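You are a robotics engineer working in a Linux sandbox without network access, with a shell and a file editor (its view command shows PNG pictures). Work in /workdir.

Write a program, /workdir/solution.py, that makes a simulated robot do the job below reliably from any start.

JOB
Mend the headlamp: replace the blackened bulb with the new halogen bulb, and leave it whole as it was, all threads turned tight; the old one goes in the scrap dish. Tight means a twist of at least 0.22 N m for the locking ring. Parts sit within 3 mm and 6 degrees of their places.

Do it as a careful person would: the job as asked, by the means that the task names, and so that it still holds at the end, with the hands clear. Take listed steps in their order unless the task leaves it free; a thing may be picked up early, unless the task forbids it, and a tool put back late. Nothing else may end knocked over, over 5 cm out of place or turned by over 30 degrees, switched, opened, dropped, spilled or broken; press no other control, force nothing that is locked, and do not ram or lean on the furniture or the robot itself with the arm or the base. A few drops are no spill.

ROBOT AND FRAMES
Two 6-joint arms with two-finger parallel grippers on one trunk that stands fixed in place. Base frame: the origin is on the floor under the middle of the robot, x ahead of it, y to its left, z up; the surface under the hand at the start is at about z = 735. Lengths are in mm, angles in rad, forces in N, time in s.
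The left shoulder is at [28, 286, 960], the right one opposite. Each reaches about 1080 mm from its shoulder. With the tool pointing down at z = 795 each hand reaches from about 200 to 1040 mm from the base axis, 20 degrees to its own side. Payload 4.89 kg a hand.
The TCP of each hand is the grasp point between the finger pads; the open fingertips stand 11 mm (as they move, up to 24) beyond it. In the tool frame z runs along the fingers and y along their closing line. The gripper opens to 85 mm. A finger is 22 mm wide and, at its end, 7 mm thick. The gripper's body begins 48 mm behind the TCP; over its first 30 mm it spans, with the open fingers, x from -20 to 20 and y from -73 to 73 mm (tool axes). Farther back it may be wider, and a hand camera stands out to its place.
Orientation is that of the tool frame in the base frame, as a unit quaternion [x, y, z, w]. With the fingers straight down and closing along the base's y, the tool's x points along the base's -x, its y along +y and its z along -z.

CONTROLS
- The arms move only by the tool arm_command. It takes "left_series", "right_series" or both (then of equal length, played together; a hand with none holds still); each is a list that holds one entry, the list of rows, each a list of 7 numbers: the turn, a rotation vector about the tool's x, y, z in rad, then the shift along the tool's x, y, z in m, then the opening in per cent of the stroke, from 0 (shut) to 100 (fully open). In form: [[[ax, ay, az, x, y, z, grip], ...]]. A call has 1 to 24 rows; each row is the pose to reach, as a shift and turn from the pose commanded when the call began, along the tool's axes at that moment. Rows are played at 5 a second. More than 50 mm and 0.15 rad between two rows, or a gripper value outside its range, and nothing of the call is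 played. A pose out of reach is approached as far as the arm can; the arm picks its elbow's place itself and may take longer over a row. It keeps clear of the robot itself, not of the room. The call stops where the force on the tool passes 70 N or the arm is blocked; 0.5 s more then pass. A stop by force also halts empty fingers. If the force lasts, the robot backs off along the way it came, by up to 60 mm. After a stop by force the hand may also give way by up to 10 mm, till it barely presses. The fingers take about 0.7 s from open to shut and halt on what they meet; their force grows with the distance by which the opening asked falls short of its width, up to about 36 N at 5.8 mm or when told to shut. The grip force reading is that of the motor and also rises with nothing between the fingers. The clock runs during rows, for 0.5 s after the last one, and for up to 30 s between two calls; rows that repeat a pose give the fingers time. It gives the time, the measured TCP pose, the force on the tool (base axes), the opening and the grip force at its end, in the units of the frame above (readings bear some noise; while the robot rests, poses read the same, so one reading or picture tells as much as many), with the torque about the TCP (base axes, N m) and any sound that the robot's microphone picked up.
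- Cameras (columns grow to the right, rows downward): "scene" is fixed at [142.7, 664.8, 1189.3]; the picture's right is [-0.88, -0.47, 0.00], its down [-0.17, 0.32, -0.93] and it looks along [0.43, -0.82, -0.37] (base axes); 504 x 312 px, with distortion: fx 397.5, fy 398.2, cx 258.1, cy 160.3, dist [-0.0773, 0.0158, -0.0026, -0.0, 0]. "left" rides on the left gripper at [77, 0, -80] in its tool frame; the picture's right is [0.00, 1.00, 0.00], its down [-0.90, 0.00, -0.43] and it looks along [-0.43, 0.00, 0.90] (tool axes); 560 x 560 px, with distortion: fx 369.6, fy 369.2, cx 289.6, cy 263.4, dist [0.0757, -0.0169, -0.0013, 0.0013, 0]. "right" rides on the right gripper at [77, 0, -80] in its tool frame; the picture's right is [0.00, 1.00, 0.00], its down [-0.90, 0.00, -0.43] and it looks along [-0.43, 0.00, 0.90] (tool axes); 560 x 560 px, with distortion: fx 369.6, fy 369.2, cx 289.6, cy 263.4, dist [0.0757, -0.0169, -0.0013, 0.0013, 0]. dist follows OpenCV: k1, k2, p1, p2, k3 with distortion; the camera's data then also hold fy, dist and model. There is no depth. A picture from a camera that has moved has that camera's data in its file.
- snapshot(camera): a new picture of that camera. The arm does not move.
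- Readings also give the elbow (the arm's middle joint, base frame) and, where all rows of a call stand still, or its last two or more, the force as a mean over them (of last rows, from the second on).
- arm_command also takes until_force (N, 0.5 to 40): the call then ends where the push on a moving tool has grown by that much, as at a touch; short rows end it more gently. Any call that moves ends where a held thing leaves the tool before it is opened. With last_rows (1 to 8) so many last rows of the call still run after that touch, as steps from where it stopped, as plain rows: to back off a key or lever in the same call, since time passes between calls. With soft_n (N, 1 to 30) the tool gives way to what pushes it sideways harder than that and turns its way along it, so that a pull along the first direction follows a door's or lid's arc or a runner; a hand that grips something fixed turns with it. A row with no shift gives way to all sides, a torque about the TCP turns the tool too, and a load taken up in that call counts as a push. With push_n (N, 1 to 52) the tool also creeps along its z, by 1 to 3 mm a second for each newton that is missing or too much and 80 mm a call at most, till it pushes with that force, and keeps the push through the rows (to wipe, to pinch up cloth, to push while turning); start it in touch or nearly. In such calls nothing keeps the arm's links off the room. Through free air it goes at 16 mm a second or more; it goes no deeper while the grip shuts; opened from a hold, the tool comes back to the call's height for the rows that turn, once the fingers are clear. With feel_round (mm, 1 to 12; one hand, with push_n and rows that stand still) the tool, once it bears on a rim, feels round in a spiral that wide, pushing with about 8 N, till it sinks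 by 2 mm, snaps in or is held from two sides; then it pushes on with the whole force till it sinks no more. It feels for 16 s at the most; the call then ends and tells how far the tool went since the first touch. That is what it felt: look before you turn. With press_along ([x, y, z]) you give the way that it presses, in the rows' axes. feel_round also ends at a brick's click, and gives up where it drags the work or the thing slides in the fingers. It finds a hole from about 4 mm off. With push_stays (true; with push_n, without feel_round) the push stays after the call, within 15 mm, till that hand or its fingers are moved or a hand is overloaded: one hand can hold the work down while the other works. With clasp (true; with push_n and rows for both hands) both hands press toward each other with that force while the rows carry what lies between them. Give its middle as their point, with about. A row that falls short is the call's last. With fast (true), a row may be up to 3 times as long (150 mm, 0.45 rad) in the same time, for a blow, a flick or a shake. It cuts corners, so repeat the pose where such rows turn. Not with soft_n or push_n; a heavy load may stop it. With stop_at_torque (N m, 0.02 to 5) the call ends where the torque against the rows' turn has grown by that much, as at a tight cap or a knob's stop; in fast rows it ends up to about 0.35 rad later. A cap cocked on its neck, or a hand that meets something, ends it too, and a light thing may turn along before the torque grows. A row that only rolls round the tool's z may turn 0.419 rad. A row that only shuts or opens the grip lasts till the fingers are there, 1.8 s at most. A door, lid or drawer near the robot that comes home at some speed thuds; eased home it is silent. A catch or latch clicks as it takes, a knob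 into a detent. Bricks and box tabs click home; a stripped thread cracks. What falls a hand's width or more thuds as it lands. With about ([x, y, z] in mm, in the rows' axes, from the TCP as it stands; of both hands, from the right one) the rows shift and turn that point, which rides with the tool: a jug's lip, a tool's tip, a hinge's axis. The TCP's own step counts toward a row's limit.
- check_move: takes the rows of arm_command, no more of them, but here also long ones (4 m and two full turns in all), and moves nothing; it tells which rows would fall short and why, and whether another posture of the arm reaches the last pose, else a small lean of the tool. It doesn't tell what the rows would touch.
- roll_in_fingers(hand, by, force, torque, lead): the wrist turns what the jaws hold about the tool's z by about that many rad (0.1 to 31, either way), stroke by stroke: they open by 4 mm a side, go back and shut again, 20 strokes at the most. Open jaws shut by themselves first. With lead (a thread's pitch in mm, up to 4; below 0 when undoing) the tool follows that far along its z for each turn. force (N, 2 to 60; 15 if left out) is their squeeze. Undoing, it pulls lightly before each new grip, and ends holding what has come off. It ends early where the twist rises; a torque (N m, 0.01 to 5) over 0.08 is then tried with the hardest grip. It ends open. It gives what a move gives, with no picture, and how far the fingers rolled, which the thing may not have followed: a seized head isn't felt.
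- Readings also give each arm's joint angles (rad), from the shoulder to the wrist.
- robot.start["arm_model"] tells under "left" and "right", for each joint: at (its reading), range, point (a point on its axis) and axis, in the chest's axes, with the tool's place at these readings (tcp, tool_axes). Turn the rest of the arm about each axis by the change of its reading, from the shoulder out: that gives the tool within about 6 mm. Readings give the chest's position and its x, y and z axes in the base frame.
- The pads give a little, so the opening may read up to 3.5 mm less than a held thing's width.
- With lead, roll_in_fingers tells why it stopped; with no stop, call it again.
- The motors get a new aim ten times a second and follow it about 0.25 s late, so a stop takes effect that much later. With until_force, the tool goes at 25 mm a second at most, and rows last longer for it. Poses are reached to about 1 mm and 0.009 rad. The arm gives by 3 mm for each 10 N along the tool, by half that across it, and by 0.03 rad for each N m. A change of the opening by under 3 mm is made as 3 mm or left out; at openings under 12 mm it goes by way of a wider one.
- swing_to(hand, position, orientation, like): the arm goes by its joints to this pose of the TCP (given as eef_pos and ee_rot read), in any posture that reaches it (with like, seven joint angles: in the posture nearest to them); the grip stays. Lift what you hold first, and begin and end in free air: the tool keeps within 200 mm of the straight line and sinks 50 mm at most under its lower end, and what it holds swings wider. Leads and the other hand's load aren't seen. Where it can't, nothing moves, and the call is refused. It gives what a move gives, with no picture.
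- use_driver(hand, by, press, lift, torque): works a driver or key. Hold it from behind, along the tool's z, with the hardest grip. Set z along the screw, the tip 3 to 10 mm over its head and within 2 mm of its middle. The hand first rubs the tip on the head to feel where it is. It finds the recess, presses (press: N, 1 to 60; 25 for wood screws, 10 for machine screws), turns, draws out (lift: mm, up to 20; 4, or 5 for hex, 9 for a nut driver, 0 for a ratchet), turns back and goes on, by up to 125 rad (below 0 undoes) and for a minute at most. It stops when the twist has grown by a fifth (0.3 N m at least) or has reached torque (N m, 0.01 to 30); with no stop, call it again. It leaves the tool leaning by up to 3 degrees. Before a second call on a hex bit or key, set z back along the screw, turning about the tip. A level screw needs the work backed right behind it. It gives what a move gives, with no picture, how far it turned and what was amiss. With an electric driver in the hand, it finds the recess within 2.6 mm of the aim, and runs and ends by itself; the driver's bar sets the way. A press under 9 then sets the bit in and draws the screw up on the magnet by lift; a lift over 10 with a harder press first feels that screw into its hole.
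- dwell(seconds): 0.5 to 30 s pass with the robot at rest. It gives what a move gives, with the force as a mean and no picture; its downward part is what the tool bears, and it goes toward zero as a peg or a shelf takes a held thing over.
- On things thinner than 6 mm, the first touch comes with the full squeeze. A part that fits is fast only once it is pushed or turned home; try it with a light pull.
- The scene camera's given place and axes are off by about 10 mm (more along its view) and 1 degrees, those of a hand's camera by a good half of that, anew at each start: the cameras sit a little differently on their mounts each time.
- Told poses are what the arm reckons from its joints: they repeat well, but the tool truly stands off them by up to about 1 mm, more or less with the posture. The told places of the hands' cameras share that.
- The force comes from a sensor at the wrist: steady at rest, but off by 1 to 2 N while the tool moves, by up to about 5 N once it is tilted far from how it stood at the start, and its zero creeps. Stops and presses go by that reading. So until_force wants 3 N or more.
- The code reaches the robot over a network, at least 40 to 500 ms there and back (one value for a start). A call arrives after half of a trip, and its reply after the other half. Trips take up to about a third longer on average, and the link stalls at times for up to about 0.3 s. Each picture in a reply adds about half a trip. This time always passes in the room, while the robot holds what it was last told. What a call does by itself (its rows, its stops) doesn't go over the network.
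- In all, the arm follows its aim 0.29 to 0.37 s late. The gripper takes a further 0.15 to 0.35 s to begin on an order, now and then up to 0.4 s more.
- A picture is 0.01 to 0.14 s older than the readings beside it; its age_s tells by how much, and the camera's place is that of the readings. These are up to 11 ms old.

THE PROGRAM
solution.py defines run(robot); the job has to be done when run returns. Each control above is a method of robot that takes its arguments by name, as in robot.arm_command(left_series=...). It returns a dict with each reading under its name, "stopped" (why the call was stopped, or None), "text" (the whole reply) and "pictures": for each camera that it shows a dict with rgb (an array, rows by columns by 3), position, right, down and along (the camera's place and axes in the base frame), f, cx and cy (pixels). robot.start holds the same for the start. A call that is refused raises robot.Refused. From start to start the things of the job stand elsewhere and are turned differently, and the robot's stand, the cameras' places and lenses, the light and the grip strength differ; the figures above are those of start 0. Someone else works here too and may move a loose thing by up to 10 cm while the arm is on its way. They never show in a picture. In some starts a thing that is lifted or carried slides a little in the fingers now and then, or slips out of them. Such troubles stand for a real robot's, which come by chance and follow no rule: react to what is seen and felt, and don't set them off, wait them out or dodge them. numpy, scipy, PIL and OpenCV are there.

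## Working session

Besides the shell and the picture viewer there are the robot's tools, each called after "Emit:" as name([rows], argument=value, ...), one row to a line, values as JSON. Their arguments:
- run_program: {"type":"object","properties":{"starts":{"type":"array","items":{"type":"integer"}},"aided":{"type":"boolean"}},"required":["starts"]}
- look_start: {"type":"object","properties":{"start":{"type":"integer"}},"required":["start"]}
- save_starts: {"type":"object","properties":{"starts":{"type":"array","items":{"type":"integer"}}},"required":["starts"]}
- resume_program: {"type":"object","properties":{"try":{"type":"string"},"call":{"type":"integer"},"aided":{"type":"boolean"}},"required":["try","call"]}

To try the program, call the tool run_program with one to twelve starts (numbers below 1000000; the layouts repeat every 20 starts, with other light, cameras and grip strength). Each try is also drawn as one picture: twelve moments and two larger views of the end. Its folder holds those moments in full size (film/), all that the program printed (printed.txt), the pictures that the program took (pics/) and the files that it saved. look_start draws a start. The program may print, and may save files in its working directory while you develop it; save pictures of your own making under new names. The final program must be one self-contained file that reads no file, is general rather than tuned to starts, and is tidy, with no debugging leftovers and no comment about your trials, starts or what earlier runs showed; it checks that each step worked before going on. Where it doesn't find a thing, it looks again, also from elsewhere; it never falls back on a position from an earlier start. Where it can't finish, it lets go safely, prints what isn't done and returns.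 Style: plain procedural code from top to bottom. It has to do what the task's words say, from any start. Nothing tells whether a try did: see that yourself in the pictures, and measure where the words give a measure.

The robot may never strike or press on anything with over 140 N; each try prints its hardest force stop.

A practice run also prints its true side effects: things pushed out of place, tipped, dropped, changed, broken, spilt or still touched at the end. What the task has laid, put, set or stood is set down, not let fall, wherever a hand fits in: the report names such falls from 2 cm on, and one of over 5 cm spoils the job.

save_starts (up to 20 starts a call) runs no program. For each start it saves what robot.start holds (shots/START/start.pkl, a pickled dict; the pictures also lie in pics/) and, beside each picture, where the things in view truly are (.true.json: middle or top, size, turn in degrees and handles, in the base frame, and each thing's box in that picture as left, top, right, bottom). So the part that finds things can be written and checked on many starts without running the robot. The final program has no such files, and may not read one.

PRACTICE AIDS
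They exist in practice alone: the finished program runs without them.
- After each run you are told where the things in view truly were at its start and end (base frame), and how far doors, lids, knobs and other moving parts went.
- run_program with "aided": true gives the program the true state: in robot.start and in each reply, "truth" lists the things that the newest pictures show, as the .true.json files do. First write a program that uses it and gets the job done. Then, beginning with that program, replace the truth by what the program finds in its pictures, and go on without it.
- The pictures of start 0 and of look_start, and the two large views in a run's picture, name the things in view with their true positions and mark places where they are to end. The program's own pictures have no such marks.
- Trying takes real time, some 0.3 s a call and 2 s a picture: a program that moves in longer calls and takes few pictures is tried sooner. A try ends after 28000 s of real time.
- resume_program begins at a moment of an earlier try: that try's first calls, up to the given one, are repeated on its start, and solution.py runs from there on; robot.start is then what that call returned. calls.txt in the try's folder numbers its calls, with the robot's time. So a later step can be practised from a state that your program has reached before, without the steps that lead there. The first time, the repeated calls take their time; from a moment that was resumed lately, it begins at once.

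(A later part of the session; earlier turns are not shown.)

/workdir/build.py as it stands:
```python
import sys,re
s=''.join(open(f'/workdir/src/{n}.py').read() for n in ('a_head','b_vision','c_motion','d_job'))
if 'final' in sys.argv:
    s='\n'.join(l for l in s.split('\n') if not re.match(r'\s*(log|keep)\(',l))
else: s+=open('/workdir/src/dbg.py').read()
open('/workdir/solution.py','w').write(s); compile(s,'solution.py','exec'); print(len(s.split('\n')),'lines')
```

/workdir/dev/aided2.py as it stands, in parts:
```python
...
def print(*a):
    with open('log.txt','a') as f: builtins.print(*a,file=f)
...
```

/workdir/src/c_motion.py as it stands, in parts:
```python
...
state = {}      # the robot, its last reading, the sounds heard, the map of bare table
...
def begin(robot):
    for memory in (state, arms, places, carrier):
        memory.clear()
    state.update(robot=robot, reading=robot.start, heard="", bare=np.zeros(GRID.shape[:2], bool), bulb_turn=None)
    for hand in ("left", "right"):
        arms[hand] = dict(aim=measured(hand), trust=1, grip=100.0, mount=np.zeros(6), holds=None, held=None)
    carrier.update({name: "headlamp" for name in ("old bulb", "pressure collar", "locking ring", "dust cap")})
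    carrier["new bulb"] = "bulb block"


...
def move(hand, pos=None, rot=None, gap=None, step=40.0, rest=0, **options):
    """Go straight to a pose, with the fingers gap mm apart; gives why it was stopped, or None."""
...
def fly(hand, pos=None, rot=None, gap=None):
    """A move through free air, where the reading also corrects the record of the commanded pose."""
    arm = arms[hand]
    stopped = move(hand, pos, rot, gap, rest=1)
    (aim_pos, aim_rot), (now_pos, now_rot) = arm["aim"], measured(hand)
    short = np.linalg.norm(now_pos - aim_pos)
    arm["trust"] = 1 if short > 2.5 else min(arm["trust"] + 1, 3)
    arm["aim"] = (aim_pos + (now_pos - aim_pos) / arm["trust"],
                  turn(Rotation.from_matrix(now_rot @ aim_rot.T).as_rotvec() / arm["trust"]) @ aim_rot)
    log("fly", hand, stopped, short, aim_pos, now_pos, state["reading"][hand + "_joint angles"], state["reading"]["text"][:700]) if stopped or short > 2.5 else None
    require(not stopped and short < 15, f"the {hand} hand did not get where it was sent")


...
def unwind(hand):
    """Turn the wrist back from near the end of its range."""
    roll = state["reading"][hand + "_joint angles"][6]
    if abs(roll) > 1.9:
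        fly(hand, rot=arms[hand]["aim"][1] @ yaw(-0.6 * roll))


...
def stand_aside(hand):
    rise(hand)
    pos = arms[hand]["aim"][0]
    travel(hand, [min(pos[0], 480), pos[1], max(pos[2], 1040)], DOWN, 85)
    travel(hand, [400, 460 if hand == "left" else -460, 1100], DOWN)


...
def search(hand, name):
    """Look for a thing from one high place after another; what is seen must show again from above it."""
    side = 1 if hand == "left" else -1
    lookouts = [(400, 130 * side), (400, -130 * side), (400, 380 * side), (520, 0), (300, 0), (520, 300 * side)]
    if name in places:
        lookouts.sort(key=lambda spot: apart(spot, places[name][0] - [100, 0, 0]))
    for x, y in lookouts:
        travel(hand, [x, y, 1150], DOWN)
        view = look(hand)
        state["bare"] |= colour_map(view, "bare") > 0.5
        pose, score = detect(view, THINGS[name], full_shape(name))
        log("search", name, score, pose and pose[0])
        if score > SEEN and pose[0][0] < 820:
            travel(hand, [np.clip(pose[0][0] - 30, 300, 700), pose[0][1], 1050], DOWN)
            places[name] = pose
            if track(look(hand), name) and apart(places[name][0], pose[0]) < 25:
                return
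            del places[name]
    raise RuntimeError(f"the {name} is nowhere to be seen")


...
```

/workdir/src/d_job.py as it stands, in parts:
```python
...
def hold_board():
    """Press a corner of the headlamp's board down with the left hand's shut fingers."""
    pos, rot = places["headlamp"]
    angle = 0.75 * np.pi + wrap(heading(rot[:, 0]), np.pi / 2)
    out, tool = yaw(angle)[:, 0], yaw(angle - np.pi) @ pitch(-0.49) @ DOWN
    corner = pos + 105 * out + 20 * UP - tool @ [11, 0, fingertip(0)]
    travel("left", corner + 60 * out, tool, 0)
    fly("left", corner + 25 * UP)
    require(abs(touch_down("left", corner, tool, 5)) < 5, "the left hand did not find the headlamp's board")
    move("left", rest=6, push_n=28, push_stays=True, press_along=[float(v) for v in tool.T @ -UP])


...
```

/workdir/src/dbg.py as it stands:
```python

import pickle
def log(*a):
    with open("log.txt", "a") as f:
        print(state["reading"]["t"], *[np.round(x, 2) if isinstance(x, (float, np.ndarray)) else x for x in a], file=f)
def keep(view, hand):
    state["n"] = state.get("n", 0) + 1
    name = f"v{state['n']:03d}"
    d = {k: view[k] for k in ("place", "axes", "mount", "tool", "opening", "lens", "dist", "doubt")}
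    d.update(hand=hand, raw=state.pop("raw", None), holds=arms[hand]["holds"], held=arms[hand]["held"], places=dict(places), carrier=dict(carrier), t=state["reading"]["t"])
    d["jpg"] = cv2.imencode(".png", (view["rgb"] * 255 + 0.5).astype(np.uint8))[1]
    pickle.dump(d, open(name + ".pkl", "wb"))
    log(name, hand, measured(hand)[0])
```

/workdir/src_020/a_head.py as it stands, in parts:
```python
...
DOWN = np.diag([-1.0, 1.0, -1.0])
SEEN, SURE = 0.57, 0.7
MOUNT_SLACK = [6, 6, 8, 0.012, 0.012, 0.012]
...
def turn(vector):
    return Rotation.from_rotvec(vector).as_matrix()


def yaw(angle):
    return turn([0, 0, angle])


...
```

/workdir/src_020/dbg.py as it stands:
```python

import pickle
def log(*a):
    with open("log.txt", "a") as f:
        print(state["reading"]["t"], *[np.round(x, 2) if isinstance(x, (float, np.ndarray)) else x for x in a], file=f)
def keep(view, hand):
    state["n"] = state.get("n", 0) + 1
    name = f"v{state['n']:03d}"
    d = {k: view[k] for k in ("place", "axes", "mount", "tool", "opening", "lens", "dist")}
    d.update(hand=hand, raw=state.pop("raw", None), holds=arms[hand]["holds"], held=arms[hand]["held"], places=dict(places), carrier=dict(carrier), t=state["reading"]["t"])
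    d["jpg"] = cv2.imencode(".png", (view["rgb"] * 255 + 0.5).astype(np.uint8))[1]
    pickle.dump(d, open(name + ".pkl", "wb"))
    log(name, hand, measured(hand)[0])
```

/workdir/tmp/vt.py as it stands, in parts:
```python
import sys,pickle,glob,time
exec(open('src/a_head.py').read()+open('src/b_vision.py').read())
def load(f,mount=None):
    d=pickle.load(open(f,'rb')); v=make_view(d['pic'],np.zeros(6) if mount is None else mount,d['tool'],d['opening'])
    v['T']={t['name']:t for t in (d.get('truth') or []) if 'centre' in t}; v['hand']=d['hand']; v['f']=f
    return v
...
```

Emit:
run_program(starts=[204])

```text
start 204: the program ran to its end; ended at 91 s after 52 calls; force stops 0; side effects: none; picture: runs/023_start204/film.png
truly, at the start (base frame, mm): 
truly, at the end (base frame, mm): 
Trying to find the things: the left hand did not get where it was sent.
Trying to find the things: the left hand did not get where it was sent.
Trying to find the things: the left hand did not get where it was sent.
Not done: find the things; take off the dust cap; unscrew the locking ring; take off the pressure collar; put the old bulb in the scrap dish; fit the new bulb; fit the pressure collar; screw the locking ring tight; press on the dust cap.
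```

```bash
cd /workdir && head -40 runs/023_start204/log.txt | cut -c1-400
```

```text
0.0 ===== find the things
5.9 v001 left [ 400.   131.  1149.7]
5.9 search headlamp 0.9 [414.68  15.31 728.52]
9.6 v002 left [ 383.8   15.2 1050.3]
9.6 track headlamp 0.92 [415.07  16.3  729.7 ] -0.02
11.1 v003 left [ 375.3   16.7 1035.5]
12.9 v004 left [416.1  86.9 974.3]
16.6 v005 left [415.3  15.2 925.1]
24.1 v006 left [414.6  15.4 914.6]
27.7 v007 left [414.6  15.5 925.1]
27.7 calibrate left 0.87 [414.85  14.61 735.  ] -0.05 [-1.84  0.26 -4.93 -6.05  0.47  2.11]
31.8 fly left None 16.01 [ 400.  130. 1150.] [ 415.9  131.8 1149.5] [0.382, -0.129, 0.0, 1.674, 1.546, 1.569, 0.244] t: 31.8
left_eef_pos: [415.9, 131.8, 1149.5]
left_ee_rot: [0.069, 0.998, -0.001, 0.001]
left_wrist_force: [-0.3, -1.5, -0.2]
left_ft_torque: [0.21, -0.05, -0.01]
left_opening: 85.3
left_gripper_force: 0.1
left_joint angles: [0.382, -0.129, 0.0, 1.674, 1.546, 1.569, 0.244]
left_elbow: [6.7, 434.0, 1381.0]
right_eef_pos: [399.6, -459.4, 1100.6]
right_ee_rot: [-0.001, 1.0, 0.0, 0.001]
right_wrist_force: [-0.5, 0.2, 0.6]
right_ft_torque: [-0.01, -0.05, 0.0]
right_opening: 85.3
right_gripper_force: 0.0
right_joint angles: [-0.518, -0.433, 0.0, 2.012, 1.581, 1.571, -0.52]
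right_elbow: [-90.7, -326.1, 1346.0]
left joints allow a turn about the tool's z of: [3.316, -2.793]
chest position: [0.1, -0.1
31.8 TROUBLE find the things the left hand did not get where it was sent
38.9 v008 left [ 375.3   14.2 1035.3]
40.8 v009 left [416.3  85.  974.6]
44.5 v010 left [414.3  13.8 924.9]
52.1 v011 left [415.3  14.8 915.2]
55.8 v012 left [415.2  15.2 924.8]
55.8 calibrate left 0.87 [414.94  14.67 735.  ] 0.14 [-2.18  0.15 -5.03 -6.38  2.03 -1.29]
60.0 fly left None 16.64 [ 400.  130. 1150.] [ 416.5  132.  1149.3] [0.382, -0.131, 0.0, 1.677, 1.552, 1.567, 0.246] t: 60.0
left_eef_pos: [416.5, 132.0, 1149.3]
left_ee_rot: [0.068, 0.998, -0.002, 0.002]
```

```bash
cd /workdir && python3 - <<'E'
def sub(f,a,b):
    s=open(f).read(); assert s.count(a)==1,(f,a,s.count(a)); open(f,'w').write(s.replace(a,b))
sub('src/c_motion.py','yaw(-0.6 * roll)','yaw(0.6 * roll)')
sub('src/c_motion.py','''    short = np.linalg.norm(now_pos - aim_pos)
    arm["trust"] = 1 if short > 2.5 else min(arm["trust"] + 1, 3)
    arm["aim"] = (aim_pos + (now_pos - aim_pos) / arm["trust"],
                  turn(Rotation.from_matrix(now_rot @ aim_rot.T).as_rotvec() / arm["trust"]) @ aim_rot)
''','''    shift, twist = now_pos - aim_pos, Rotation.from_matrix(now_rot @ aim_rot.T).as_rotvec()
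    short = max(np.linalg.norm(shift), 100 * np.linalg.norm(twist))
    arm["trust"] = 1 if short > 2.5 else min(arm["trust"] + 1, 3)
    arm["aim"] = aim_pos + shift / arm["trust"], turn(twist / arm["trust"]) @ aim_rot
''')
sub('src/c_motion.py',', state["reading"]["text"][:700]) if',') if')
E
python3 build.py
```

```text
984 lines
```

Emit:
run_program(starts=[107,200,202,204,206,213,214,215,216,217,218,219])

```text
start 107: the program ran to its end; ended at 65 s after 42 calls; force stops 0; side effects: none; picture: runs/024_start107/film.png
truly, at the start (base frame, mm): headlamp unit middle [515.0, 15.0, 777.0], turned -90.0 degrees; halogen bulb middle [527.0, -168.0, 785.0], turned -62.0 degrees; rubber dust cap middle [515.0, 15.0, 835.0], turned -90.0 degrees; scrap dish top [614.0, 299.0, 739.0], turned -84.0 degrees; teal work t-shirt middle [804.0, 446.0, 778.0], its own corners (two of the hem, then the upper outer ends) [[679.0, 445.0, 744.0], [827.0, 459.0, 742.0], [713.0, 332.0, 737.0], [722.0, 507.0, 736.0]], the middle of its top edge [941.0, 415.0, 742.0], 14% lying open; scrap dish middle [614.0, 299.0, 748.0], turned -84.0 degrees; bulb block middle [527.0, -169.0, 764.0], turned -62.0 degrees; headlamp leaflet middle [786.0, -99.0, 868.0], turned -83.0 degrees
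truly, at the end (base frame, mm): headlamp unit middle [515.0, 15.0, 777.0], turned -90.0 degrees; halogen bulb middle [527.0, -168.0, 785.0], turned -62.0 degrees; rubber dust cap middle [515.0, 15.0, 835.0], turned -90.0 degrees; scrap dish top [614.0, 299.0, 739.0], turned -84.0 degrees; bulb block middle [527.0, -169.0, 764.0], turned -62.0 degrees; headlamp leaflet middle [786.0, -99.0, 868.0], turned -83.0 degrees; scrap dish middle [614.0, 299.0, 748.0], turned -84.0 degrees
Trying to find the things: the right hand did not get where it was sent.
Trying to find the things: the right hand did not get where it was sent.
Trying to find the things: the right hand did not get where it was sent.
Not done: find the things; take off the dust cap; unscrew the locking ring; take off the pressure collar; put the old bulb in the scrap dish; fit the new bulb; fit the pressure collar; screw the locking ring tight; press on the dust cap.

start 200: the program ran to its end; ended at 227 s after 80 calls; force stops 0; side effects: hl ring is still touched; picture: runs/024_start200/film.png
truly, at the start (base frame, mm): headlamp unit middle [515.0, -85.0, 777.0], turned -90.0 degrees; halogen bulb middle [521.0, -263.0, 785.0], turned -105.0 degrees; rubber dust cap middle [515.0, -85.0, 835.0], turned -90.0 degrees; scrap dish top [589.0, 203.0, 739.0], turned -88.0 degrees; scrap dish middle [589.0, 203.0, 748.0], turned -88.0 degrees; bulb block middle [520.0, -264.0, 764.0], turned -105.0 degrees; headlamp leaflet middle [790.0, -104.0, 868.0], turned -95.0 degrees; teal work t-shirt middle [804.0, 346.0, 778.0], its own corners (two of the hem, then the upper outer ends) [[679.0, 345.0, 744.0], [827.0, 359.0, 742.0], [713.0, 232.0, 737.0], [722.0, 407.0, 736.0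]], the middle of its top edge [941.0, 315.0, 742.0], 14% lying open
truly, at the end (base frame, mm): headlamp unit middle [515.0, -85.0, 777.0], turned -90.0 degrees; halogen bulb middle [521.0, -263.0, 785.0], turned -105.0 degrees; pressure collar middle [515.0, -85.0, 826.0], turned -90.0 degrees; locking ring middle [514.0, -82.0, 873.0], turned -72.0 degrees; rubber dust cap middle [452.0, 84.0, 768.0], turned -90.0 degrees; blackened bulb middle [516.0, -84.0, 803.0], turned -90.0 degrees; scrap dish top [589.0, 203.0, 739.0], turned -88.0 degrees; bulb block middle [520.0, -264.0, 764.0], turned -105.0 degrees; headlamp leaflet middle [790.0, -104.0, 868.0], turned -95.0 degrees; scrap dish middle [589.0, 203.0, 748.0], turned -88.0 degrees
Trying to unscrew the locking ring: the right hand did not get where it was sent.
Trying to unscrew the locking ring: the right hand did not get where it was sent.
Trying to unscrew the locking ring: the right hand did not get where it was sent.
Not done: unscrew the locking ring; take off the pressure collar; put the old bulb in the scrap dish; fit the new bulb; fit the pressure collar; screw the locking ring tight; press on the dust cap.

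start 202: the program ran to its end; ended at 69 s after 42 calls; force stops 0; side effects: none; picture: runs/024_start202/film.png
truly, at the start (base frame, mm): headlamp unit middle [515.0, 15.0, 777.0], turned -90.0 degrees; halogen bulb middle [545.0, -187.0, 785.0], turned -72.0 degrees; rubber dust cap middle [515.0, 15.0, 835.0], turned -90.0 degrees; scrap dish top [582.0, 280.0, 739.0], turned -90.0 degrees; scrap dish middle [582.0, 280.0, 748.0], turned -90.0 degrees; bulb block middle [544.0, -188.0, 764.0], turned -72.0 degrees; headlamp leaflet middle [827.0, 16.0, 868.0], turned -98.0 degrees
truly, at the end (base frame, mm): headlamp unit middle [515.0, 15.0, 777.0], turned -90.0 degrees; halogen bulb middle [545.0, -187.0, 785.0], turned -72.0 degrees; rubber dust cap middle [515.0, 15.0, 835.0], turned -90.0 degrees; scrap dish top [582.0, 280.0, 739.0], turned -90.0 degrees; bulb block middle [544.0, -188.0, 764.0], turned -72.0 degrees; headlamp leaflet middle [827.0, 16.0, 868.0], turned -98.0 degrees; scrap dish middle [582.0, 280.0, 748.0], turned -90.0 degrees
Trying to find the things: the right hand did not get where it was sent.
Trying to find the things: the right hand did not get where it was sent.
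Trying to find the things: the right hand did not get where it was sent.
Not done: find the things; take off the dust cap; unscrew the locking ring; take off the pressure collar; put the old bulb in the scrap dish; fit the new bulb; fit the pressure collar; screw the locking ring tight; press on the dust cap.

start 204: the program ran to its end; ended at 66 s after 42 calls; force stops 0; side effects: none; picture: runs/024_start204/film.png
truly, at the start (base frame, mm): 
truly, at the end (base frame, mm): 
Trying to find the things: the right hand did not get where it was sent.
Trying to find the things: the right hand did not get where it was sent.
Trying to find the things: the right hand did not get where it was sent.
Not done: find the things; take off the dust cap; unscrew the locking ring; take off the pressure collar; put the old bulb in the scrap dish; fit the new bulb; fit the pressure collar; screw the locking ring tight; press on the dust cap.

start 206: the program ran to its end; ended at 221 s after 80 calls; force stops 0; side effects: hl ring is still touched; picture: runs/024_start206/film.png
truly, at the start (base frame, mm): 
truly, at the end (base frame, mm): 
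Trying to unscrew the locking ring: the right hand did not get where it was sent.
Trying to unscrew the locking ring: the right hand did not get where it was sent.
Trying to unscrew the locking ring: the right hand did not get where it was sent.
Not done: unscrew the locking ring; take off the pressure collar; put the old bulb in the scrap dish; fit the new bulb; fit the pressure collar; screw the locking ring tight; press on the dust cap.

start 213: the program ran to its end; ended at 64 s after 42 calls; force stops 0; side effects: none; picture: runs/024_start213/film.png
truly, at the start (base frame, mm): 
truly, at the end (base frame, mm): 
Trying to find the things: the right hand did not get where it was sent.
Trying to find the things: the right hand did not get where it was sent.
Trying to find the things: the right hand did not get where it was sent.
Not done: find the things; take off the dust cap; unscrew the locking ring; take off the pressure collar; put the old bulb in the scrap dish; fit the new bulb; fit the pressure collar; screw the locking ring tight; press on the dust cap.

start 214: the program ran to its end; ended at 74 s after 42 calls; force stops 0; side effects: none; picture: runs/024_start214/film.png
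truly, at the start (base frame, mm): 
truly, at the end (base frame, mm): 
Trying to find the things: the right hand did not get where it was sent.
Trying to find the things: the right hand did not get where it was sent.
Trying to find the things: the right hand did not get where it was sent.
Not done: find the things; take off the dust cap; unscrew the locking ring; take off the pressure collar; put the old bulb in the scrap dish; fit the new bulb; fit the pressure collar; screw the locking ring tight; press on the dust cap.

start 215: the program ran to its end; ended at 64 s after 42 calls; force stops 0; side effects: none; picture: runs/024_start215/film.png
truly, at the start (base frame, mm): headlamp unit middle [415.0, -35.0, 777.0], turned -90.0 degrees; halogen bulb middle [514.0, -213.0, 785.0], turned -106.0 degrees; rubber dust cap middle [415.0, -35.0, 835.0], turned -90.0 degrees; scrap dish top [484.0, 248.0, 739.0], turned -91.0 degrees; bulb block middle [513.0, -213.0, 764.0], turned -106.0 degrees; scrap dish middle [484.0, 248.0, 748.0], turned -91.0 degrees; headlamp leaflet middle [690.0, -53.0, 868.0], turned -93.0 degrees; teal work t-shirt middle [704.0, 396.0, 778.0], its own corners (two of the hem, then the upper outer ends) [[579.0, 395.0, 744.0], [727.0, 409.0, 742.0], [613.0, 282.0, 737.0], [622.0, 457.0, 736.0]], the middle of its top edge [841.0, 365.0, 742.0], 14% lying open
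truly, at the end (base frame, mm): headlamp unit middle [415.0, -35.0, 777.0], turned -90.0 degrees; halogen bulb middle [514.0, -213.0, 785.0], turned -106.0 degrees; rubber dust cap middle [415.0, -35.0, 835.0], turned -90.0 degrees; scrap dish top [484.0, 248.0, 739.0], turned -91.0 degrees; bulb block middle [513.0, -213.0, 764.0], turned -106.0 degrees; headlamp leaflet middle [690.0, -53.0, 868.0], turned -93.0 degrees; scrap dish middle [484.0, 248.0, 748.0], turned -91.0 degrees; teal work t-shirt middle [704.0, 396.0, 778.0], its own corners (two of the hem, then the upper outer ends) [[579.0, 395.0, 744.0], [727.0, 409.0, 742.0], [613.0, 282.0, 737.0], [622.0, 457.0, 736.0]], the middle of its top edge [841.0, 365.0, 742.0], 14% lying open
Trying to find the things: the right hand did not get where it was sent.
Trying to find the things: the right hand did not get where it was sent.
Trying to find the things: the right hand did not get where it was sent.
Not done: find the things; take off the dust cap; unscrew the locking ring; take off the pressure collar; put the old bulb in the scrap dish; fit the new bulb; fit the pressure collar; screw the locking ring tight; press on the dust cap.

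start 216: the program ran to its end; ended at 64 s after 42 calls; force stops 0; side effects: none; picture: runs/024_start216/film.png
truly, at the start (base frame, mm): headlamp unit middle [465.0, -85.0, 777.0], turned -90.0 degrees; halogen bulb middle [489.0, -267.0, 785.0], turned -105.0 degrees; rubber dust cap middle [465.0, -85.0, 835.0], turned -90.0 degrees; scrap dish top [539.0, 182.0, 739.0], turned -96.0 degrees; scrap dish middle [539.0, 182.0, 748.0], turned -96.0 degrees; headlamp leaflet middle [730.0, -65.0, 868.0], turned -93.0 degrees; bulb block middle [488.0, -267.0, 764.0], turned -105.0 degrees; teal work t-shirt middle [754.0, 346.0, 778.0], its own corners (two of the hem, then the upper outer ends) [[629.0, 345.0, 744.0], [777.0, 359.0, 742.0], [663.0, 232.0, 737.0], [672.0, 407.0, 736.0]], the middle of its top edge [891.0, 315.0, 742.0], 14% lying open
truly, at the end (base frame, mm): headlamp unit middle [465.0, -85.0, 777.0], turned -90.0 degrees; halogen bulb middle [489.0, -267.0, 785.0], turned -105.0 degrees; rubber dust cap middle [465.0, -85.0, 835.0], turned -90.0 degrees; scrap dish top [539.0, 182.0, 739.0], turned -96.0 degrees; bulb block middle [488.0, -267.0, 764.0], turned -105.0 degrees; headlamp leaflet middle [730.0, -65.0, 868.0], turned -93.0 degrees; scrap dish middle [539.0, 182.0, 748.0], turned -96.0 degrees
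Trying to find the things: the right hand did not get where it was sent.
Trying to find the things: the right hand did not get where it was sent.
Trying to find the things: the right hand did not get where it was sent.
Not done: find the things; take off the dust cap; unscrew the locking ring; take off the pressure collar; put the old bulb in the scrap dish; fit the new bulb; fit the pressure collar; screw the locking ring tight; press on the dust cap.

start 217: the program ran to its end; ended at 63 s after 42 calls; force stops 0; side effects: none; picture: runs/024_start217/film.png
truly, at the start (base frame, mm): headlamp unit middle [415.0, 15.0, 777.0], turned -90.0 degrees; halogen bulb middle [470.0, -163.0, 785.0], turned -82.0 degrees; rubber dust cap middle [415.0, 15.0, 835.0], turned -90.0 degrees; scrap dish top [497.0, 281.0, 739.0], turned -91.0 degrees; bulb block middle [470.0, -163.0, 764.0], turned -82.0 degrees; teal work t-shirt middle [704.0, 446.0, 778.0], its own corners (two of the hem, then the upper outer ends) [[579.0, 445.0, 744.0], [727.0, 459.0, 742.0], [613.0, 332.0, 737.0], [622.0, 507.0, 736.0]], the middle of its top edge [841.0, 415.0, 742.0], 14% lying open; headlamp leaflet middle [672.0, 86.0, 868.0], turned -90.0 degrees; scrap dish middle [497.0, 281.0, 748.0], turned -91.0 degrees
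truly, at the end (base frame, mm): headlamp unit middle [415.0, 15.0, 777.0], turned -90.0 degrees; halogen bulb middle [470.0, -163.0, 785.0], turned -82.0 degrees; rubber dust cap middle [415.0, 15.0, 835.0], turned -90.0 degrees; scrap dish top [497.0, 281.0, 739.0], turned -91.0 degrees; bulb block middle [470.0, -163.0, 764.0], turned -82.0 degrees; headlamp leaflet middle [672.0, 86.0, 868.0], turned -90.0 degrees; scrap dish middle [497.0, 281.0, 748.0], turned -91.0 degrees; teal work t-shirt middle [704.0, 446.0, 778.0], its own corners (two of the hem, then the upper outer ends) [[579.0, 445.0, 744.0], [727.0, 459.0, 742.0], [613.0, 332.0, 737.0], [622.0, 507.0, 736.0]], the middle of its top edge [841.0, 415.0, 742.0], 14% lying open
Trying to find the things: the right hand did not get where it was sent.
Trying to find the things: the right hand did not get where it was sent.
Trying to find the things: the right hand did not get where it was sent.
Not done: find the things; take off the dust cap; unscrew the locking ring; take off the pressure collar; put the old bulb in the scrap dish; fit the new bulb; fit the pressure collar; screw the locking ring tight; press on the dust cap.

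start 218: the program ran to its end; ended at 82 s after 42 calls; force stops 0; side effects: none; picture: runs/024_start218/film.png
truly, at the start (base frame, mm): headlamp unit middle [565.0, -35.0, 777.0], turned -90.0 degrees; halogen bulb middle [595.0, -235.0, 785.0], turned -69.0 degrees; rubber dust cap middle [565.0, -35.0, 835.0], turned -90.0 degrees; scrap dish top [636.0, 240.0, 739.0], turned -87.0 degrees; scrap dish middle [636.0, 240.0, 748.0], turned -87.0 degrees; bulb block middle [595.0, -236.0, 764.0], turned -69.0 degrees; teal work t-shirt middle [854.0, 396.0, 778.0], its own corners (two of the hem, then the upper outer ends) [[729.0, 395.0, 744.0], [877.0, 409.0, 742.0], [763.0, 282.0, 737.0], [772.0, 457.0, 736.0]], the middle of its top edge [991.0, 365.0, 742.0], 14% lying open
truly, at the end (base frame, mm): headlamp unit middle [565.0, -35.0, 777.0], turned -90.0 degrees; halogen bulb middle [595.0, -235.0, 785.0], turned -69.0 degrees; rubber dust cap middle [565.0, -35.0, 835.0], turned -90.0 degrees; scrap dish top [636.0, 240.0, 739.0], turned -87.0 degrees; bulb block middle [595.0, -236.0, 764.0], turned -69.0 degrees; headlamp leaflet middle [840.0, -45.0, 868.0], turned -84.0 degrees; scrap dish middle [636.0, 240.0, 748.0], turned -87.0 degrees
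Trying to find the things: the right hand did not get where it was sent.
Trying to find the things: the right hand did not get where it was sent.
Trying to find the things: the right hand did not get where it was sent.
Not done: find the things; take off the dust cap; unscrew the locking ring; take off the pressure collar; put the old bulb in the scrap dish; fit the new bulb; fit the pressure collar; screw the locking ring tight; press on the dust cap.

start 219: the program ran to its end; ended at 67 s after 42 calls; force stops 0; side effects: none; picture: runs/024_start219/film.png
truly, at the start (base frame, mm): 
truly, at the end (base frame, mm): 
Trying to find the things: the right hand did not get where it was sent.
Trying to find the things: the right hand did not get where it was sent.
Trying to find the things: the right hand did not get where it was sent.
Not done: find the things; take off the dust cap; unscrew the locking ring; take off the pressure collar; put the old bulb in the scrap dish; fit the new bulb; fit the pressure collar; screw the locking ring tight; press on the dust cap.
```

```bash
cd /workdir && python3 tmp/sum.py 'runs/024_*' 'runs/021_start'{19,201,203,205,208,212}; grep -h " fly " runs/024_*/log.txt | cut -c1-200 | head -30
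```

```text
021_start19 MOVED 66.0 headlamp [526.91, 11.04]->[515.09, 14.61] pop R-14.0 R-4.9:it has come of 
    !! 336.6 fit the pressure collar the fingers missed the pressure collar
    touch ring 1.98 FELT locking ring [-0.29 -0.33  1.98] R15.8:the twist at t P18s | low: i:ring=0.62 i:bulb=0.52
021_start201 
    !! 42.1 find the things the left hand did not get where it was sent
    MOVED 125.6 headlamp [560.67, 7.63]->[564.97, 15.17] pop touch cap -1.91 R-14.0 R-4.9:it has come of R15.8:the twist at t P18s | low: i:ring=0.62 i:bulb=0.58
021_start203 MOVED 78.3 headlamp [420.66, -90.48]->[415.54, -84.97] pop R-14.0 R-4.9:it has come of HAND 246.4 locking ring q0.72 [0.09, 0.12, 20.78] 0.83 touch bulb -1.63 touch bulb 1.45 R15.7:the twist at t P18 P30s | low: t:dish=0.67 i:ring=0.61 i:bulb=0.67
021_start205 
    !! 32.5 find the things the left hand did not get where it was sent
    pop R-14.0 R-4.9:it has come of touch bulb -1.21 touch bulb 1.53 FELT new bulb [-0.02 -1.74  1.83] R15.8:the twist at t P18 P30s | low: i:ring=0.64 i:bulb=0.64
021_start208 MOVED 70.7 headlamp [405.2, -80.94]->[415.1, -84.73] pop R-14.0 R-4.9:it has come of touch bulb -1.37 R15.8:the twist at t touch cap 1.4 P18 P30s | low: t:dish=0.53 i:bulb=0.67
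021_start212 MOVED 69.5 headlamp [417.35, -40.15]->[414.37, -35.12] pop R-14.0 R-4.9:it has come of R15.7:the twist at t touch cap 1.73 P18s | low: i:ring=0.66 i:bulb=0.58
024_start107 
    !! 55.8 find the things the right hand did not get where it was sent
    
    !! 59.2 find the things the right hand did not get where it was sent
    
    !! 62.7 find the things the right hand did not get where it was sent
    | low: 
024_start200 pop R-14.0 R-4.7:it has come of 
    !! 220.5 unscrew the locking ring the right hand did not get where it was sent
    
    !! 222.9 unscrew the locking ring the right hand did not get where it was sent
    
    !! 225.2 unscrew the locking ring the right hand did not get where it was sent
    | low: 
024_start202 
    !! 59.0 find the things the right hand did not get where it was sent
    
    !! 62.8 find the things the right hand did not get where it was sent
    
    !! 66.6 find the things the right hand did not get where it was sent
    | low: 
024_start204 
    !! 55.6 find the things the right hand did not get where it was sent
    
    !! 59.4 find the things the right hand did not get where it was sent
    
    !! 63.1 find the things the right hand did not get where it was sent
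    | low: 
024_start206 MOVED 66.2 headlamp [513.48, -89.62]->[514.76, -85.8] pop R-14.0 R-4.7:it has come of 
    !! 214.9 unscrew the locking ring the right hand did not get where it was sent
    
    !! 217.2 unscrew the locking ring the right hand did not get where it was sent
    
    !! 219.4 unscrew the locking ring the right hand did not get where it was sent
    | low: 
024_start213 
    !! 54.3 find the things the right hand did not get where it was sent
    
    !! 57.8 find the things the right hand did not get where it was sent
    
    !! 61.2 find the things the right hand did not get where it was sent
    | low: 
024_start214 
    !! 62.6 find the things the right hand did not get where it was sent
    
    !! 66.7 find the things the right hand did not get where it was sent
    
    !! 70.8 find the things the right hand did not get where it was sent
    | low: 
024_start215 
    !! 54.2 find the things the right hand did not get where it was sent
    
    !! 57.7 find the things the right hand did not get where it was sent
    
    !! 61.3 find the things the right hand did not get where it was sent
    | low: 
024_start216 
    !! 54.2 find the things the right hand did not get where it was sent
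    
    !! 57.7 find the things the right hand did not get where it was sent
    
    !! 61.2 find the things the right hand did not get where it was sent
    | low: 
024_start217 
    !! 53.5 find the things the right hand did not get where it was sent
    
    !! 56.9 find the things the right hand did not get where it was sent
    
    !! 60.3 find the things the right hand did not get where it was sent
    | low: 
024_start218 
    !! 68.9 find the things the right hand did not get where it was sent
    
    !! 73.5 find the things the right hand did not get where it was sent
    
    !! 78.0 find the things the right hand did not get where it was sent
    | low: 
024_start219 
    !! 57.7 find the things the right hand did not get where it was sent
    
    !! 61.1 find the things the right hand did not get where it was sent
    
    !! 64.5 find the things the right hand did not get where it was sent
    | low: 
55.8 fly right None 37.4 [514.34  15.06 925.07] [515.2  13.9 924.9] [0.545, 0.407, 0.0, 1.653, 2.058, 1.566, 3.061]
59.2 fly right None 183.6 [515.2  13.9 924.9] [515.2  13.9 924.9] [0.545, 0.407, 0.0, 1.651, 2.058, 1.566, 3.06]
62.7 fly right None 183.6 [515.2  13.9 924.9] [515.6  13.2 924.7] [0.543, 0.407, 0.0, 1.653, 2.058, 1.566, 3.058]
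58.0 fly right None 13.2 [514.46 -85.19 925.13] [514.5 -85.7 925.5] [0.391, 0.267, 0.0, 1.847, 2.114, 1.564, 3.058]
93.3 fly left None 11.13 [424.    6.1 911.6] [424.6   5.5 900.5] [0.557, 0.204, 0.0, 2.269, 2.95, 1.464, -0.204]
220.5 fly right None 111.43 [514.5 -85.2 900.3] [513.6 -84.2 899.7] [0.396, 0.295, 0.0, 1.892, 2.206, 1.567, -3.063]
222.9 fly right None 183.98 [513.6 -84.2 899.7] [512.8 -83.5 899.7] [0.398, 0.295, 0.0, 1.894, 2.206, 1.567, -3.061]
225.2 fly right None 183.46 [512.8 -83.5 899.7] [512.7 -82.  899.5] [0.405, 0.3, 0.0, 1.885, 2.199, 1.58, -3.053]
59.0 fly right None 37.58 [514.74  14.31 924.97] [515.6  13.3 925. ] [0.546, 0.407, 0.0, 1.653, 2.059, 1.571, 3.06]
62.8 fly right None 182.85 [515.6  13.3 925. ] [516.4  12.5 925. ] [0.541, 0.405, 0.0, 1.653, 2.059, 1.562, 3.061]
66.6 fly right None 183.66 [516.4  12.5 925. ] [516.8  11.6 924.7] [0.539, 0.405, 0.0, 1.655, 2.059, 1.562, 3.06]
55.6 fly right None 52.51 [414.25  14.6  925.1 ] [415.3  13.3 925.3] [0.642, 0.258, 0.0, 1.861, 2.122, 1.569, 3.065]
59.4 fly right None 183.78 [415.3  13.3 925.3] [415.9  12.7 925.4] [0.637, 0.257, 0.0, 1.862, 2.122, 1.56, 3.058]
63.1 fly right None 183.48 [415.9  12.7 925.4] [416.5  12.  925.1] [0.635, 0.257, 0.0, 1.862, 2.122, 1.56, 3.056]
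55.5 fly right None 12.88 [515.09 -85.88 925.13] [515.4 -87.  925.4] [0.391, 0.267, 0.0, 1.848, 2.117, 1.567, 3.06]
89.2 fly left None 11.67 [425.    5.2 911.6] [425.5   4.  900. ] [0.559, 0.209, 0.0, 2.265, 2.955, 1.464, -0.201]
214.9 fly right None 108.97 [515.4 -85.6 900. ] [514.9 -84.9 899.5] [0.398, 0.307, 0.0, 1.868, 2.168, 1.578, -3.06]
217.2 fly right None 183.68 [514.9 -84.9 899.5] [514.4 -84.1 899.5] [0.4, 0.307, 0.0, 1.868, 2.168, 1.578, -3.056]
219.4 fly right None 182.34 [514.4 -84.1 899.5] [514.1 -83.1 899.5] [0.401, 0.307, 0.0, 1.868, 2.168, 1.578, -3.063]
54.3 fly right None 37.38 [515.08  14.91 925.07] [515.4  14.1 925.1] [0.545, 0.405, 0.0, 1.653, 2.061, 1.566, 3.058]
57.8 fly right None 183.48 [515.4  14.1 925.1] [516.2  13.1 925.1] [0.543, 0.405, 0.0, 1.653, 2.061, 1.566, 3.056]
61.2 fly right None 182.73 [516.2  13.1 925.1] [516.5  12.7 925. ] [0.541, 0.405, 0.0, 1.655, 2.061, 1.566, 3.063]
62.6 fly right None 44.68 [464.96  15.09 925.03] [465.4  14.3 925.4] [0.593, 0.332, 0.0, 1.758, 2.089, 1.573, 3.06]
66.7 fly right None 182.85 [465.4  14.3 925.4] [465.8  13.2 925.4] [0.588, 0.33, 0.0, 1.761, 2.091, 1.564, 3.061]
70.8 fly right None 183.66 [465.8  13.2 925.4] [466.4  12.6 925.6] [0.586, 0.33, 0.0, 1.761, 2.091, 1.564, 3.06]
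54.2 fly right None 39.56 [414.45 -35.06 924.87] [416.2 -36.9 924.6] [0.56, 0.176, 0.0, 1.965, 2.145, 1.564, 3.063]
57.7 fly right None 184.03 [416.2 -36.9 924.6] [416.  -37.9 924.5] [0.559, 0.176, 0.0, 1.967, 2.145, 1.564, 3.06]
61.3 fly right None 183.6 [416.  -37.9 924.5] [416.5 -39.  924.5] [0.555, 0.175, 0.0, 1.969, 2.145, 1.564, 3.058]
54.2 fly right None 19.5 [465.15 -84.58 924.97] [465.4 -85.8 924.6] [0.431, 0.183, 0.0, 1.958, 2.145, 1.571, 3.06]
57.7 fly right None 182.66 [465.4 -85.8 924.6] [466.5 -87.  924.8] [0.424, 0.182, 0.0, 1.96, 2.147, 1.562, 3.06]
```

```bash
cd /workdir && python3 - <<'E'
def sub(f,a,b):
    s=open(f).read(); assert s.count(a)==1,(f,a,s.count(a)); open(f,'w').write(s.replace(a,b))
sub('src/c_motion.py','yaw(0.6 * roll)','yaw(0.6 * roll * SIDE[hand])')
sub('src/c_motion.py','''    side = 1 if hand == "left" else -1
''','''    side = SIDE[hand]
''')
sub('src/c_motion.py','460 if hand == "left" else -460','460 * SIDE[hand]')
sub('src/a_head.py','SEEN, SURE = ','SIDE = {"left": 1, "right": -1}\nSEEN, SURE = ')
sub('src/c_motion.py','for hand in ("left", "right"):','for hand in SIDE:')
sub('src/d_job.py','''    move("left", rest=6, push_n=28''','''    log("board", state["reading"]["left_joint angles"])
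    move("left", rest=6, push_n=28''')
E
python3 build.py; grep -v "^[0-9.]* v[0-9]" runs/021_start205/log.txt | sed -n '/fit the new/,/screw the locking ring t/p' | cut -c1-150;  grep  "calib\|old bulb" runs/021_start205/log.txt | cut -c1-150; python3 - <<'E'
import pickle,glob
d=pickle.load(open(sorted(glob.glob('/workdir/shots/*/start.pkl'))[0],'rb'))
for h in ('left','right'):
    m=d['arm_model'][h]
    print(h,m if not isinstance(m,dict) else {k:v for k,v in m.items()})
E
```

```text
986 lines
330.1 ===== fit the new bulb
332.7 track bulb block 0.81 [ 513.43 -275.44  735.  ] -7.6
332.7 track new bulb 0.74 [ 513.48 -275.48  744.64] -7.46
334.4 track bulb block 0.82 [ 513.42 -275.58  735.  ] -7.36
334.4 track new bulb 0.73 [ 513.46 -275.63  744.62] -7.41
340.0 grasp new bulb 23.2 [ 0.14 -0.07  0.08] [0.6, -0.1, -0.1]
343.8 in hand new bulb 0.64 [-0.15 -0.12 18.08] [0.   0.12]
343.8 track headlamp 0.89 [514.21 -35.58 735.  ] -0.18
347.2 in hand new bulb 0.72 [ 1.47 -0.2  16.29] [0.78 0.16]
347.2 track headlamp 0.84 [514.06 -35.42 735.  ] -0.21
350.6 touch new bulb [0.28 0.36 1.53] [0.0, -0.3, 0.0] stopped in row 6 (right hand): the force on the tool changed by as much as was asked; the comma
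357.3 felt new bulb [-0.02 -1.74  1.83] stopped in row 4 (right hand): it sank and bears again, or is held from two sides; the commanded pose is now t
362.2 track headlamp 0.74 [514.38 -35.75 735.  ] -0.14
362.2 track new bulb 0.83 [514.72 -36.49 763.04] 0.05
362.2 ===== fit the pressure collar
364.9 track pressure collar 0.85 [351.53  43.02 735.  ] 0.46
366.5 track pressure collar 0.89 [351.78  43.1  735.  ] 0.46
372.3 grasp pressure collar 32.3 [ 0.32 -0.4   0.  ] [0.3, -0.9, 0.3]
376.0 in hand pressure collar 0.76 [ 1.0e-02 -1.8e-01  1.8e+01] [0.43 0.24]
376.0 track headlamp 0.8 [514.3  -35.57 735.  ] -0.25
378.0 in hand pressure collar 0.75 [-0.33 -0.39 18.  ] [0.47 0.24]
378.0 track headlamp 0.8 [514.28 -35.82 735.  ] -0.21
381.6 touch pressure collar [-0.1   0.61 -0.41] [0.5, -0.2, -0.6] stopped in row 7 (right hand): the force on the tool changed by as much as was asked
386.5 track headlamp 0.84 [513.83 -35.4  735.  ] -0.22
386.5 track pressure collar 0.89 [513.56 -35.2  816.89] -0.0
386.5 ===== screw the locking ring tight
28.4 calibrate left 0.84 [515.11 -35.56 735.  ] 0.07 [-1.34 -0.88  3.13 -0.24  3.08 -2.3 ]
56.1 calibrate left 0.85 [515.22 -35.61 735.  ] -0.09 [-0.98 -0.82  3.06 -0.53  0.94  0.31]
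83.4 calibrate right 0.87 [514.64 -35.35 735.  ] -0.04 [ 1.29 -1.8   7.03 -6.48 -7.86 -5.06]
284.1 ===== put the old bulb in the scrap dish
293.3 track old bulb 0.86 [515.05 -35.74 763.01] -0.56
295.1 track old bulb 0.85 [514.85 -35.73 763.05] -0.31
300.8 grasp old bulb 23.2 [ 0.15 -0.27 -0.15] [0.2, 0.3, 0.6]
304.6 in hand old bulb 0.73 [-0.17 -0.06 17.85] [-0.1  -0.12]
311.3 in hand old bulb 0.77 [-0.58 -0.38 17.85] [-0.14 -0.12]
316.6 touch old bulb [-0.07 -0.07 -1.21] [-1.6, 0.5, -1.7] stopped in row 7 (left hand): the force on the tool changed by as much as was asked; the co
left {'at': [0.23073, 0.06824, 0.00017, 1.61408, 1.68162, 1.57115, 0.23195], 'range': [[-2.96706, 2.96706], [-1.65806, 1.95477], [0.0, 0.0], [0.03491, 2.86234], [-1.15192, 4.76475], [-2.96706, 2.96706], [-3.05433, 3.05433]], 'point': [[60.0, 420.0, 0.0], [28.4, 285.7, 0.0], [28.4, 285.7, 0.0], [86.6, 406.6, 424.0], [465.9, 317.5, 380.4], [436.8, 193.8, 380.4], [534.1, 171.0, 280.3]], 'axis': [[0.0, 0.0, -1.0], [0.2287, 0.9735, 0.0], [0.0, 0.0, 0.0], [0.2287, 0.9735, 0.0], [-0.2287, -0.9735, 0.0], [0.9735, -0.2287, -0.0006], [0.0005, -0.0005, 1.0]], 'slides': [False, False, False, False, False, False, False], 'tcp': [534.0, 171.1, 138.3], 'tool_axes': [[-1.0, -0.0011, 0.0005], [-0.0011, 1.0, 0.0005], [-0.0005, 0.0005, -1.0]]}
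right {'at': [-0.11886, 0.13073, 0.0, 1.63066, 1.76016, 1.57062, -0.11868], 'range': [[-2.96706, 2.96706], [-1.65806, 1.95477], [0.0, 0.0], [0.03491, 2.86234], [-1.15192, 4.76475], [-2.96706, 2.96706], [-3.05433, 3.05433]], 'point': [[60.0, -420.0, 0.0], [76.4, -283.0, 0.0], [76.4, -283.0, 0.0], [115.9, -419.6, 421.4], [498.0, -465.3, 347.1], [513.1, -339.2, 347.1], [612.3, -351.0, 247.0]], 'axis': [[0.0, 0.0, 1.0], [0.1186, 0.9929, 0.0], [0.0, 0.0, 0.0], [0.1186, 0.9929, 0.0], [-0.1186, -0.9929, 0.0], [-0.9929, 0.1186, 0.0012], [-0.0012, 0.0004, -1.0]], 'slides': [False, False, False, False, False, False, False], 'tcp': [612.1, -350.9, 104.9], 'tool_axes': [[-1.0, 0.0002, 0.0012], [0.0002, 1.0, 0.0004], [-0.0012, 0.0004, -1.0]]}
```

Emit:
run_program(starts=[200,204,208])

```text
start 200: the program ran to its end; ended at 495 s after 199 calls; force stops 0; side effects: none; picture: runs/025_start200/film.png
truly, at the start (base frame, mm): headlamp unit middle [515.0, -85.0, 777.0], turned -90.0 degrees; halogen bulb middle [521.0, -263.0, 785.0], turned -105.0 degrees; rubber dust cap middle [515.0, -85.0, 835.0], turned -90.0 degrees; scrap dish top [589.0, 203.0, 739.0], turned -88.0 degrees; scrap dish middle [589.0, 203.0, 748.0], turned -88.0 degrees; bulb block middle [520.0, -264.0, 764.0], turned -105.0 degrees; headlamp leaflet middle [790.0, -104.0, 868.0], turned -95.0 degrees; teal work t-shirt middle [804.0, 346.0, 778.0], its own corners (two of the hem, then the upper outer ends) [[679.0, 345.0, 744.0], [827.0, 359.0, 742.0], [713.0, 232.0, 737.0], [722.0, 407.0, 736.0]], the middle of its top edge [941.0, 315.0, 742.0], 14% lying open
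truly, at the end (base frame, mm): headlamp unit middle [514.0, -85.0, 777.0], turned -90.0 degrees; rubber dust cap middle [514.0, -85.0, 835.0], turned -91.0 degrees; blackened bulb middle [586.0, 186.0, 755.0], turned 24.0 degrees; scrap dish top [589.0, 203.0, 739.0], turned -88.0 degrees; bulb block middle [520.0, -264.0, 764.0], turned -105.0 degrees
The headlamp is mended.

start 204: the program ran to its end; ended at 471 s after 198 calls; force stops 0; side effects: none; picture: runs/025_start204/film.png
truly, at the start (base frame, mm): 
truly, at the end (base frame, mm): headlamp unit middle [415.0, 14.0, 777.0], turned -90.0 degrees; locking ring middle [415.0, 14.0, 823.0], turned 87.0 degrees; rubber dust cap middle [415.0, 14.0, 835.0], turned -90.0 degrees; blackened bulb middle [510.0, 284.0, 755.0], turned 3.0 degrees; scrap dish top [514.0, 291.0, 739.0], turned -92.0 degrees; scrap dish middle [514.0, 291.0, 748.0], turned -92.0 degrees; bulb block middle [457.0, -232.0, 764.0], turned -64.0 degrees; teal work t-shirt middle [704.0, 446.0, 778.0], its own corners (two of the hem, then the upper outer ends) [[579.0, 445.0, 744.0], [727.0, 459.0, 742.0], [613.0, 332.0, 737.0], [622.0, 507.0, 736.0]], the middle of its top edge [841.0, 415.0, 742.0], 14% lying open
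The headlamp is mended.

start 208: the program ran to its end; ended at 511 s after 199 calls; force stops 0; side effects: none; picture: runs/025_start208/film.png
truly, at the start (base frame, mm): headlamp unit middle [415.0, -85.0, 777.0], turned -90.0 degrees; halogen bulb middle [449.0, -277.0, 785.0], turned -103.0 degrees; rubber dust cap middle [415.0, -85.0, 835.0], turned -90.0 degrees; scrap dish top [486.0, 186.0, 739.0], turned -84.0 degrees; headlamp leaflet middle [668.0, -43.0, 868.0], turned -92.0 degrees; scrap dish middle [486.0, 186.0, 748.0], turned -84.0 degrees; bulb block middle [448.0, -278.0, 764.0], turned -103.0 degrees; teal work t-shirt middle [703.0, 346.0, 778.0], its own corners (two of the hem, then the upper outer ends) [[579.0, 346.0, 744.0], [727.0, 359.0, 742.0], [613.0, 232.0, 737.0], [622.0, 407.0, 736.0]], the middle of its top edge [841.0, 315.0, 742.0], 14% lying open
truly, at the end (base frame, mm): headlamp unit middle [415.0, -85.0, 777.0], turned -90.0 degrees; locking ring middle [415.0, -85.0, 823.0], turned -85.0 degrees; rubber dust cap middle [415.0, -85.0, 835.0], turned -90.0 degrees; blackened bulb middle [487.0, 173.0, 755.0], turned 22.0 degrees; scrap dish top [486.0, 186.0, 739.0], turned -84.0 degrees; bulb block middle [448.0, -278.0, 764.0], turned -103.0 degrees
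The headlamp is mended.
```

```bash
cd /workdir && python3 tmp/sum.py 'runs/025_*'; grep -h " fly \| board " runs/025_*/log.txt | cut -c1-200 | head -30
```

```text
025_start200 pop R-14.0 R-4.7:it has come of touch ring 7.0 FELT locking ring [-0.01  0.    0.1 ] R15.6:the twist at t P18s | low: 
025_start204 pop R-14.0 R-1.9:it has come of touch ring 1.3 HAND 230.1 pressure collar q0.83 [0.09, -0.32, 20.87] -0.11 R15.7:the twist at t touch cap 1.4 P18s | low: i:ring=0.64 i:bulb=0.6
025_start208 MOVED 68.0 headlamp [405.21, -80.9]->[414.94, -84.5] pop R-14.0 R-4.9:it has come of touch bulb -1.86 R15.7:the twist at t touch cap 1.4 P18 P30s | low: t:dish=0.55 i:bulb=0.65
80.9 board [0.569, 0.557, 0.0, 2.26, 3.3, 1.473, -0.19]
89.0 fly left None 11.25 [423.2   6.1 911.6] [424.6   4.9 900.5] [0.557, 0.206, 0.0, 2.269, 2.953, 1.464, -0.201]
488.0 fly right None 7.67 [514.5 -85.4 911.6] [513.7 -84.7 904. ] [0.398, 0.297, 0.0, 1.871, 2.166, 1.574, 0.403]
79.2 board [0.466, 0.45, 0.0, 2.653, 3.571, 1.424, -0.284]
87.3 fly left None 9.33 [324.  105.7 911.6] [324.1 105.  902.3] [0.436, -0.154, 0.0, 2.632, 2.944, 1.407, -0.309]
464.1 fly right None 7.51 [413.9  14.5 911.6] [413.6  14.3 904.1] [0.648, 0.284, 0.0, 1.89, 2.185, 1.578, 0.646]
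85.2 board [0.712, 0.506, 0.0, 2.419, 3.414, 1.536, -0.059]
93.5 fly left None 11.18 [324.2   6.  911.6] [325.1   5.  900.5] [0.709, 0.089, 0.0, 2.423, 3.004, 1.536, -0.065]
504.0 fly right None 10.71 [414.7 -84.7 911.6] [414.3 -84.3 900.9] [0.482, 0.138, 0.0, 2.086, 2.222, 1.573, 0.48]
```

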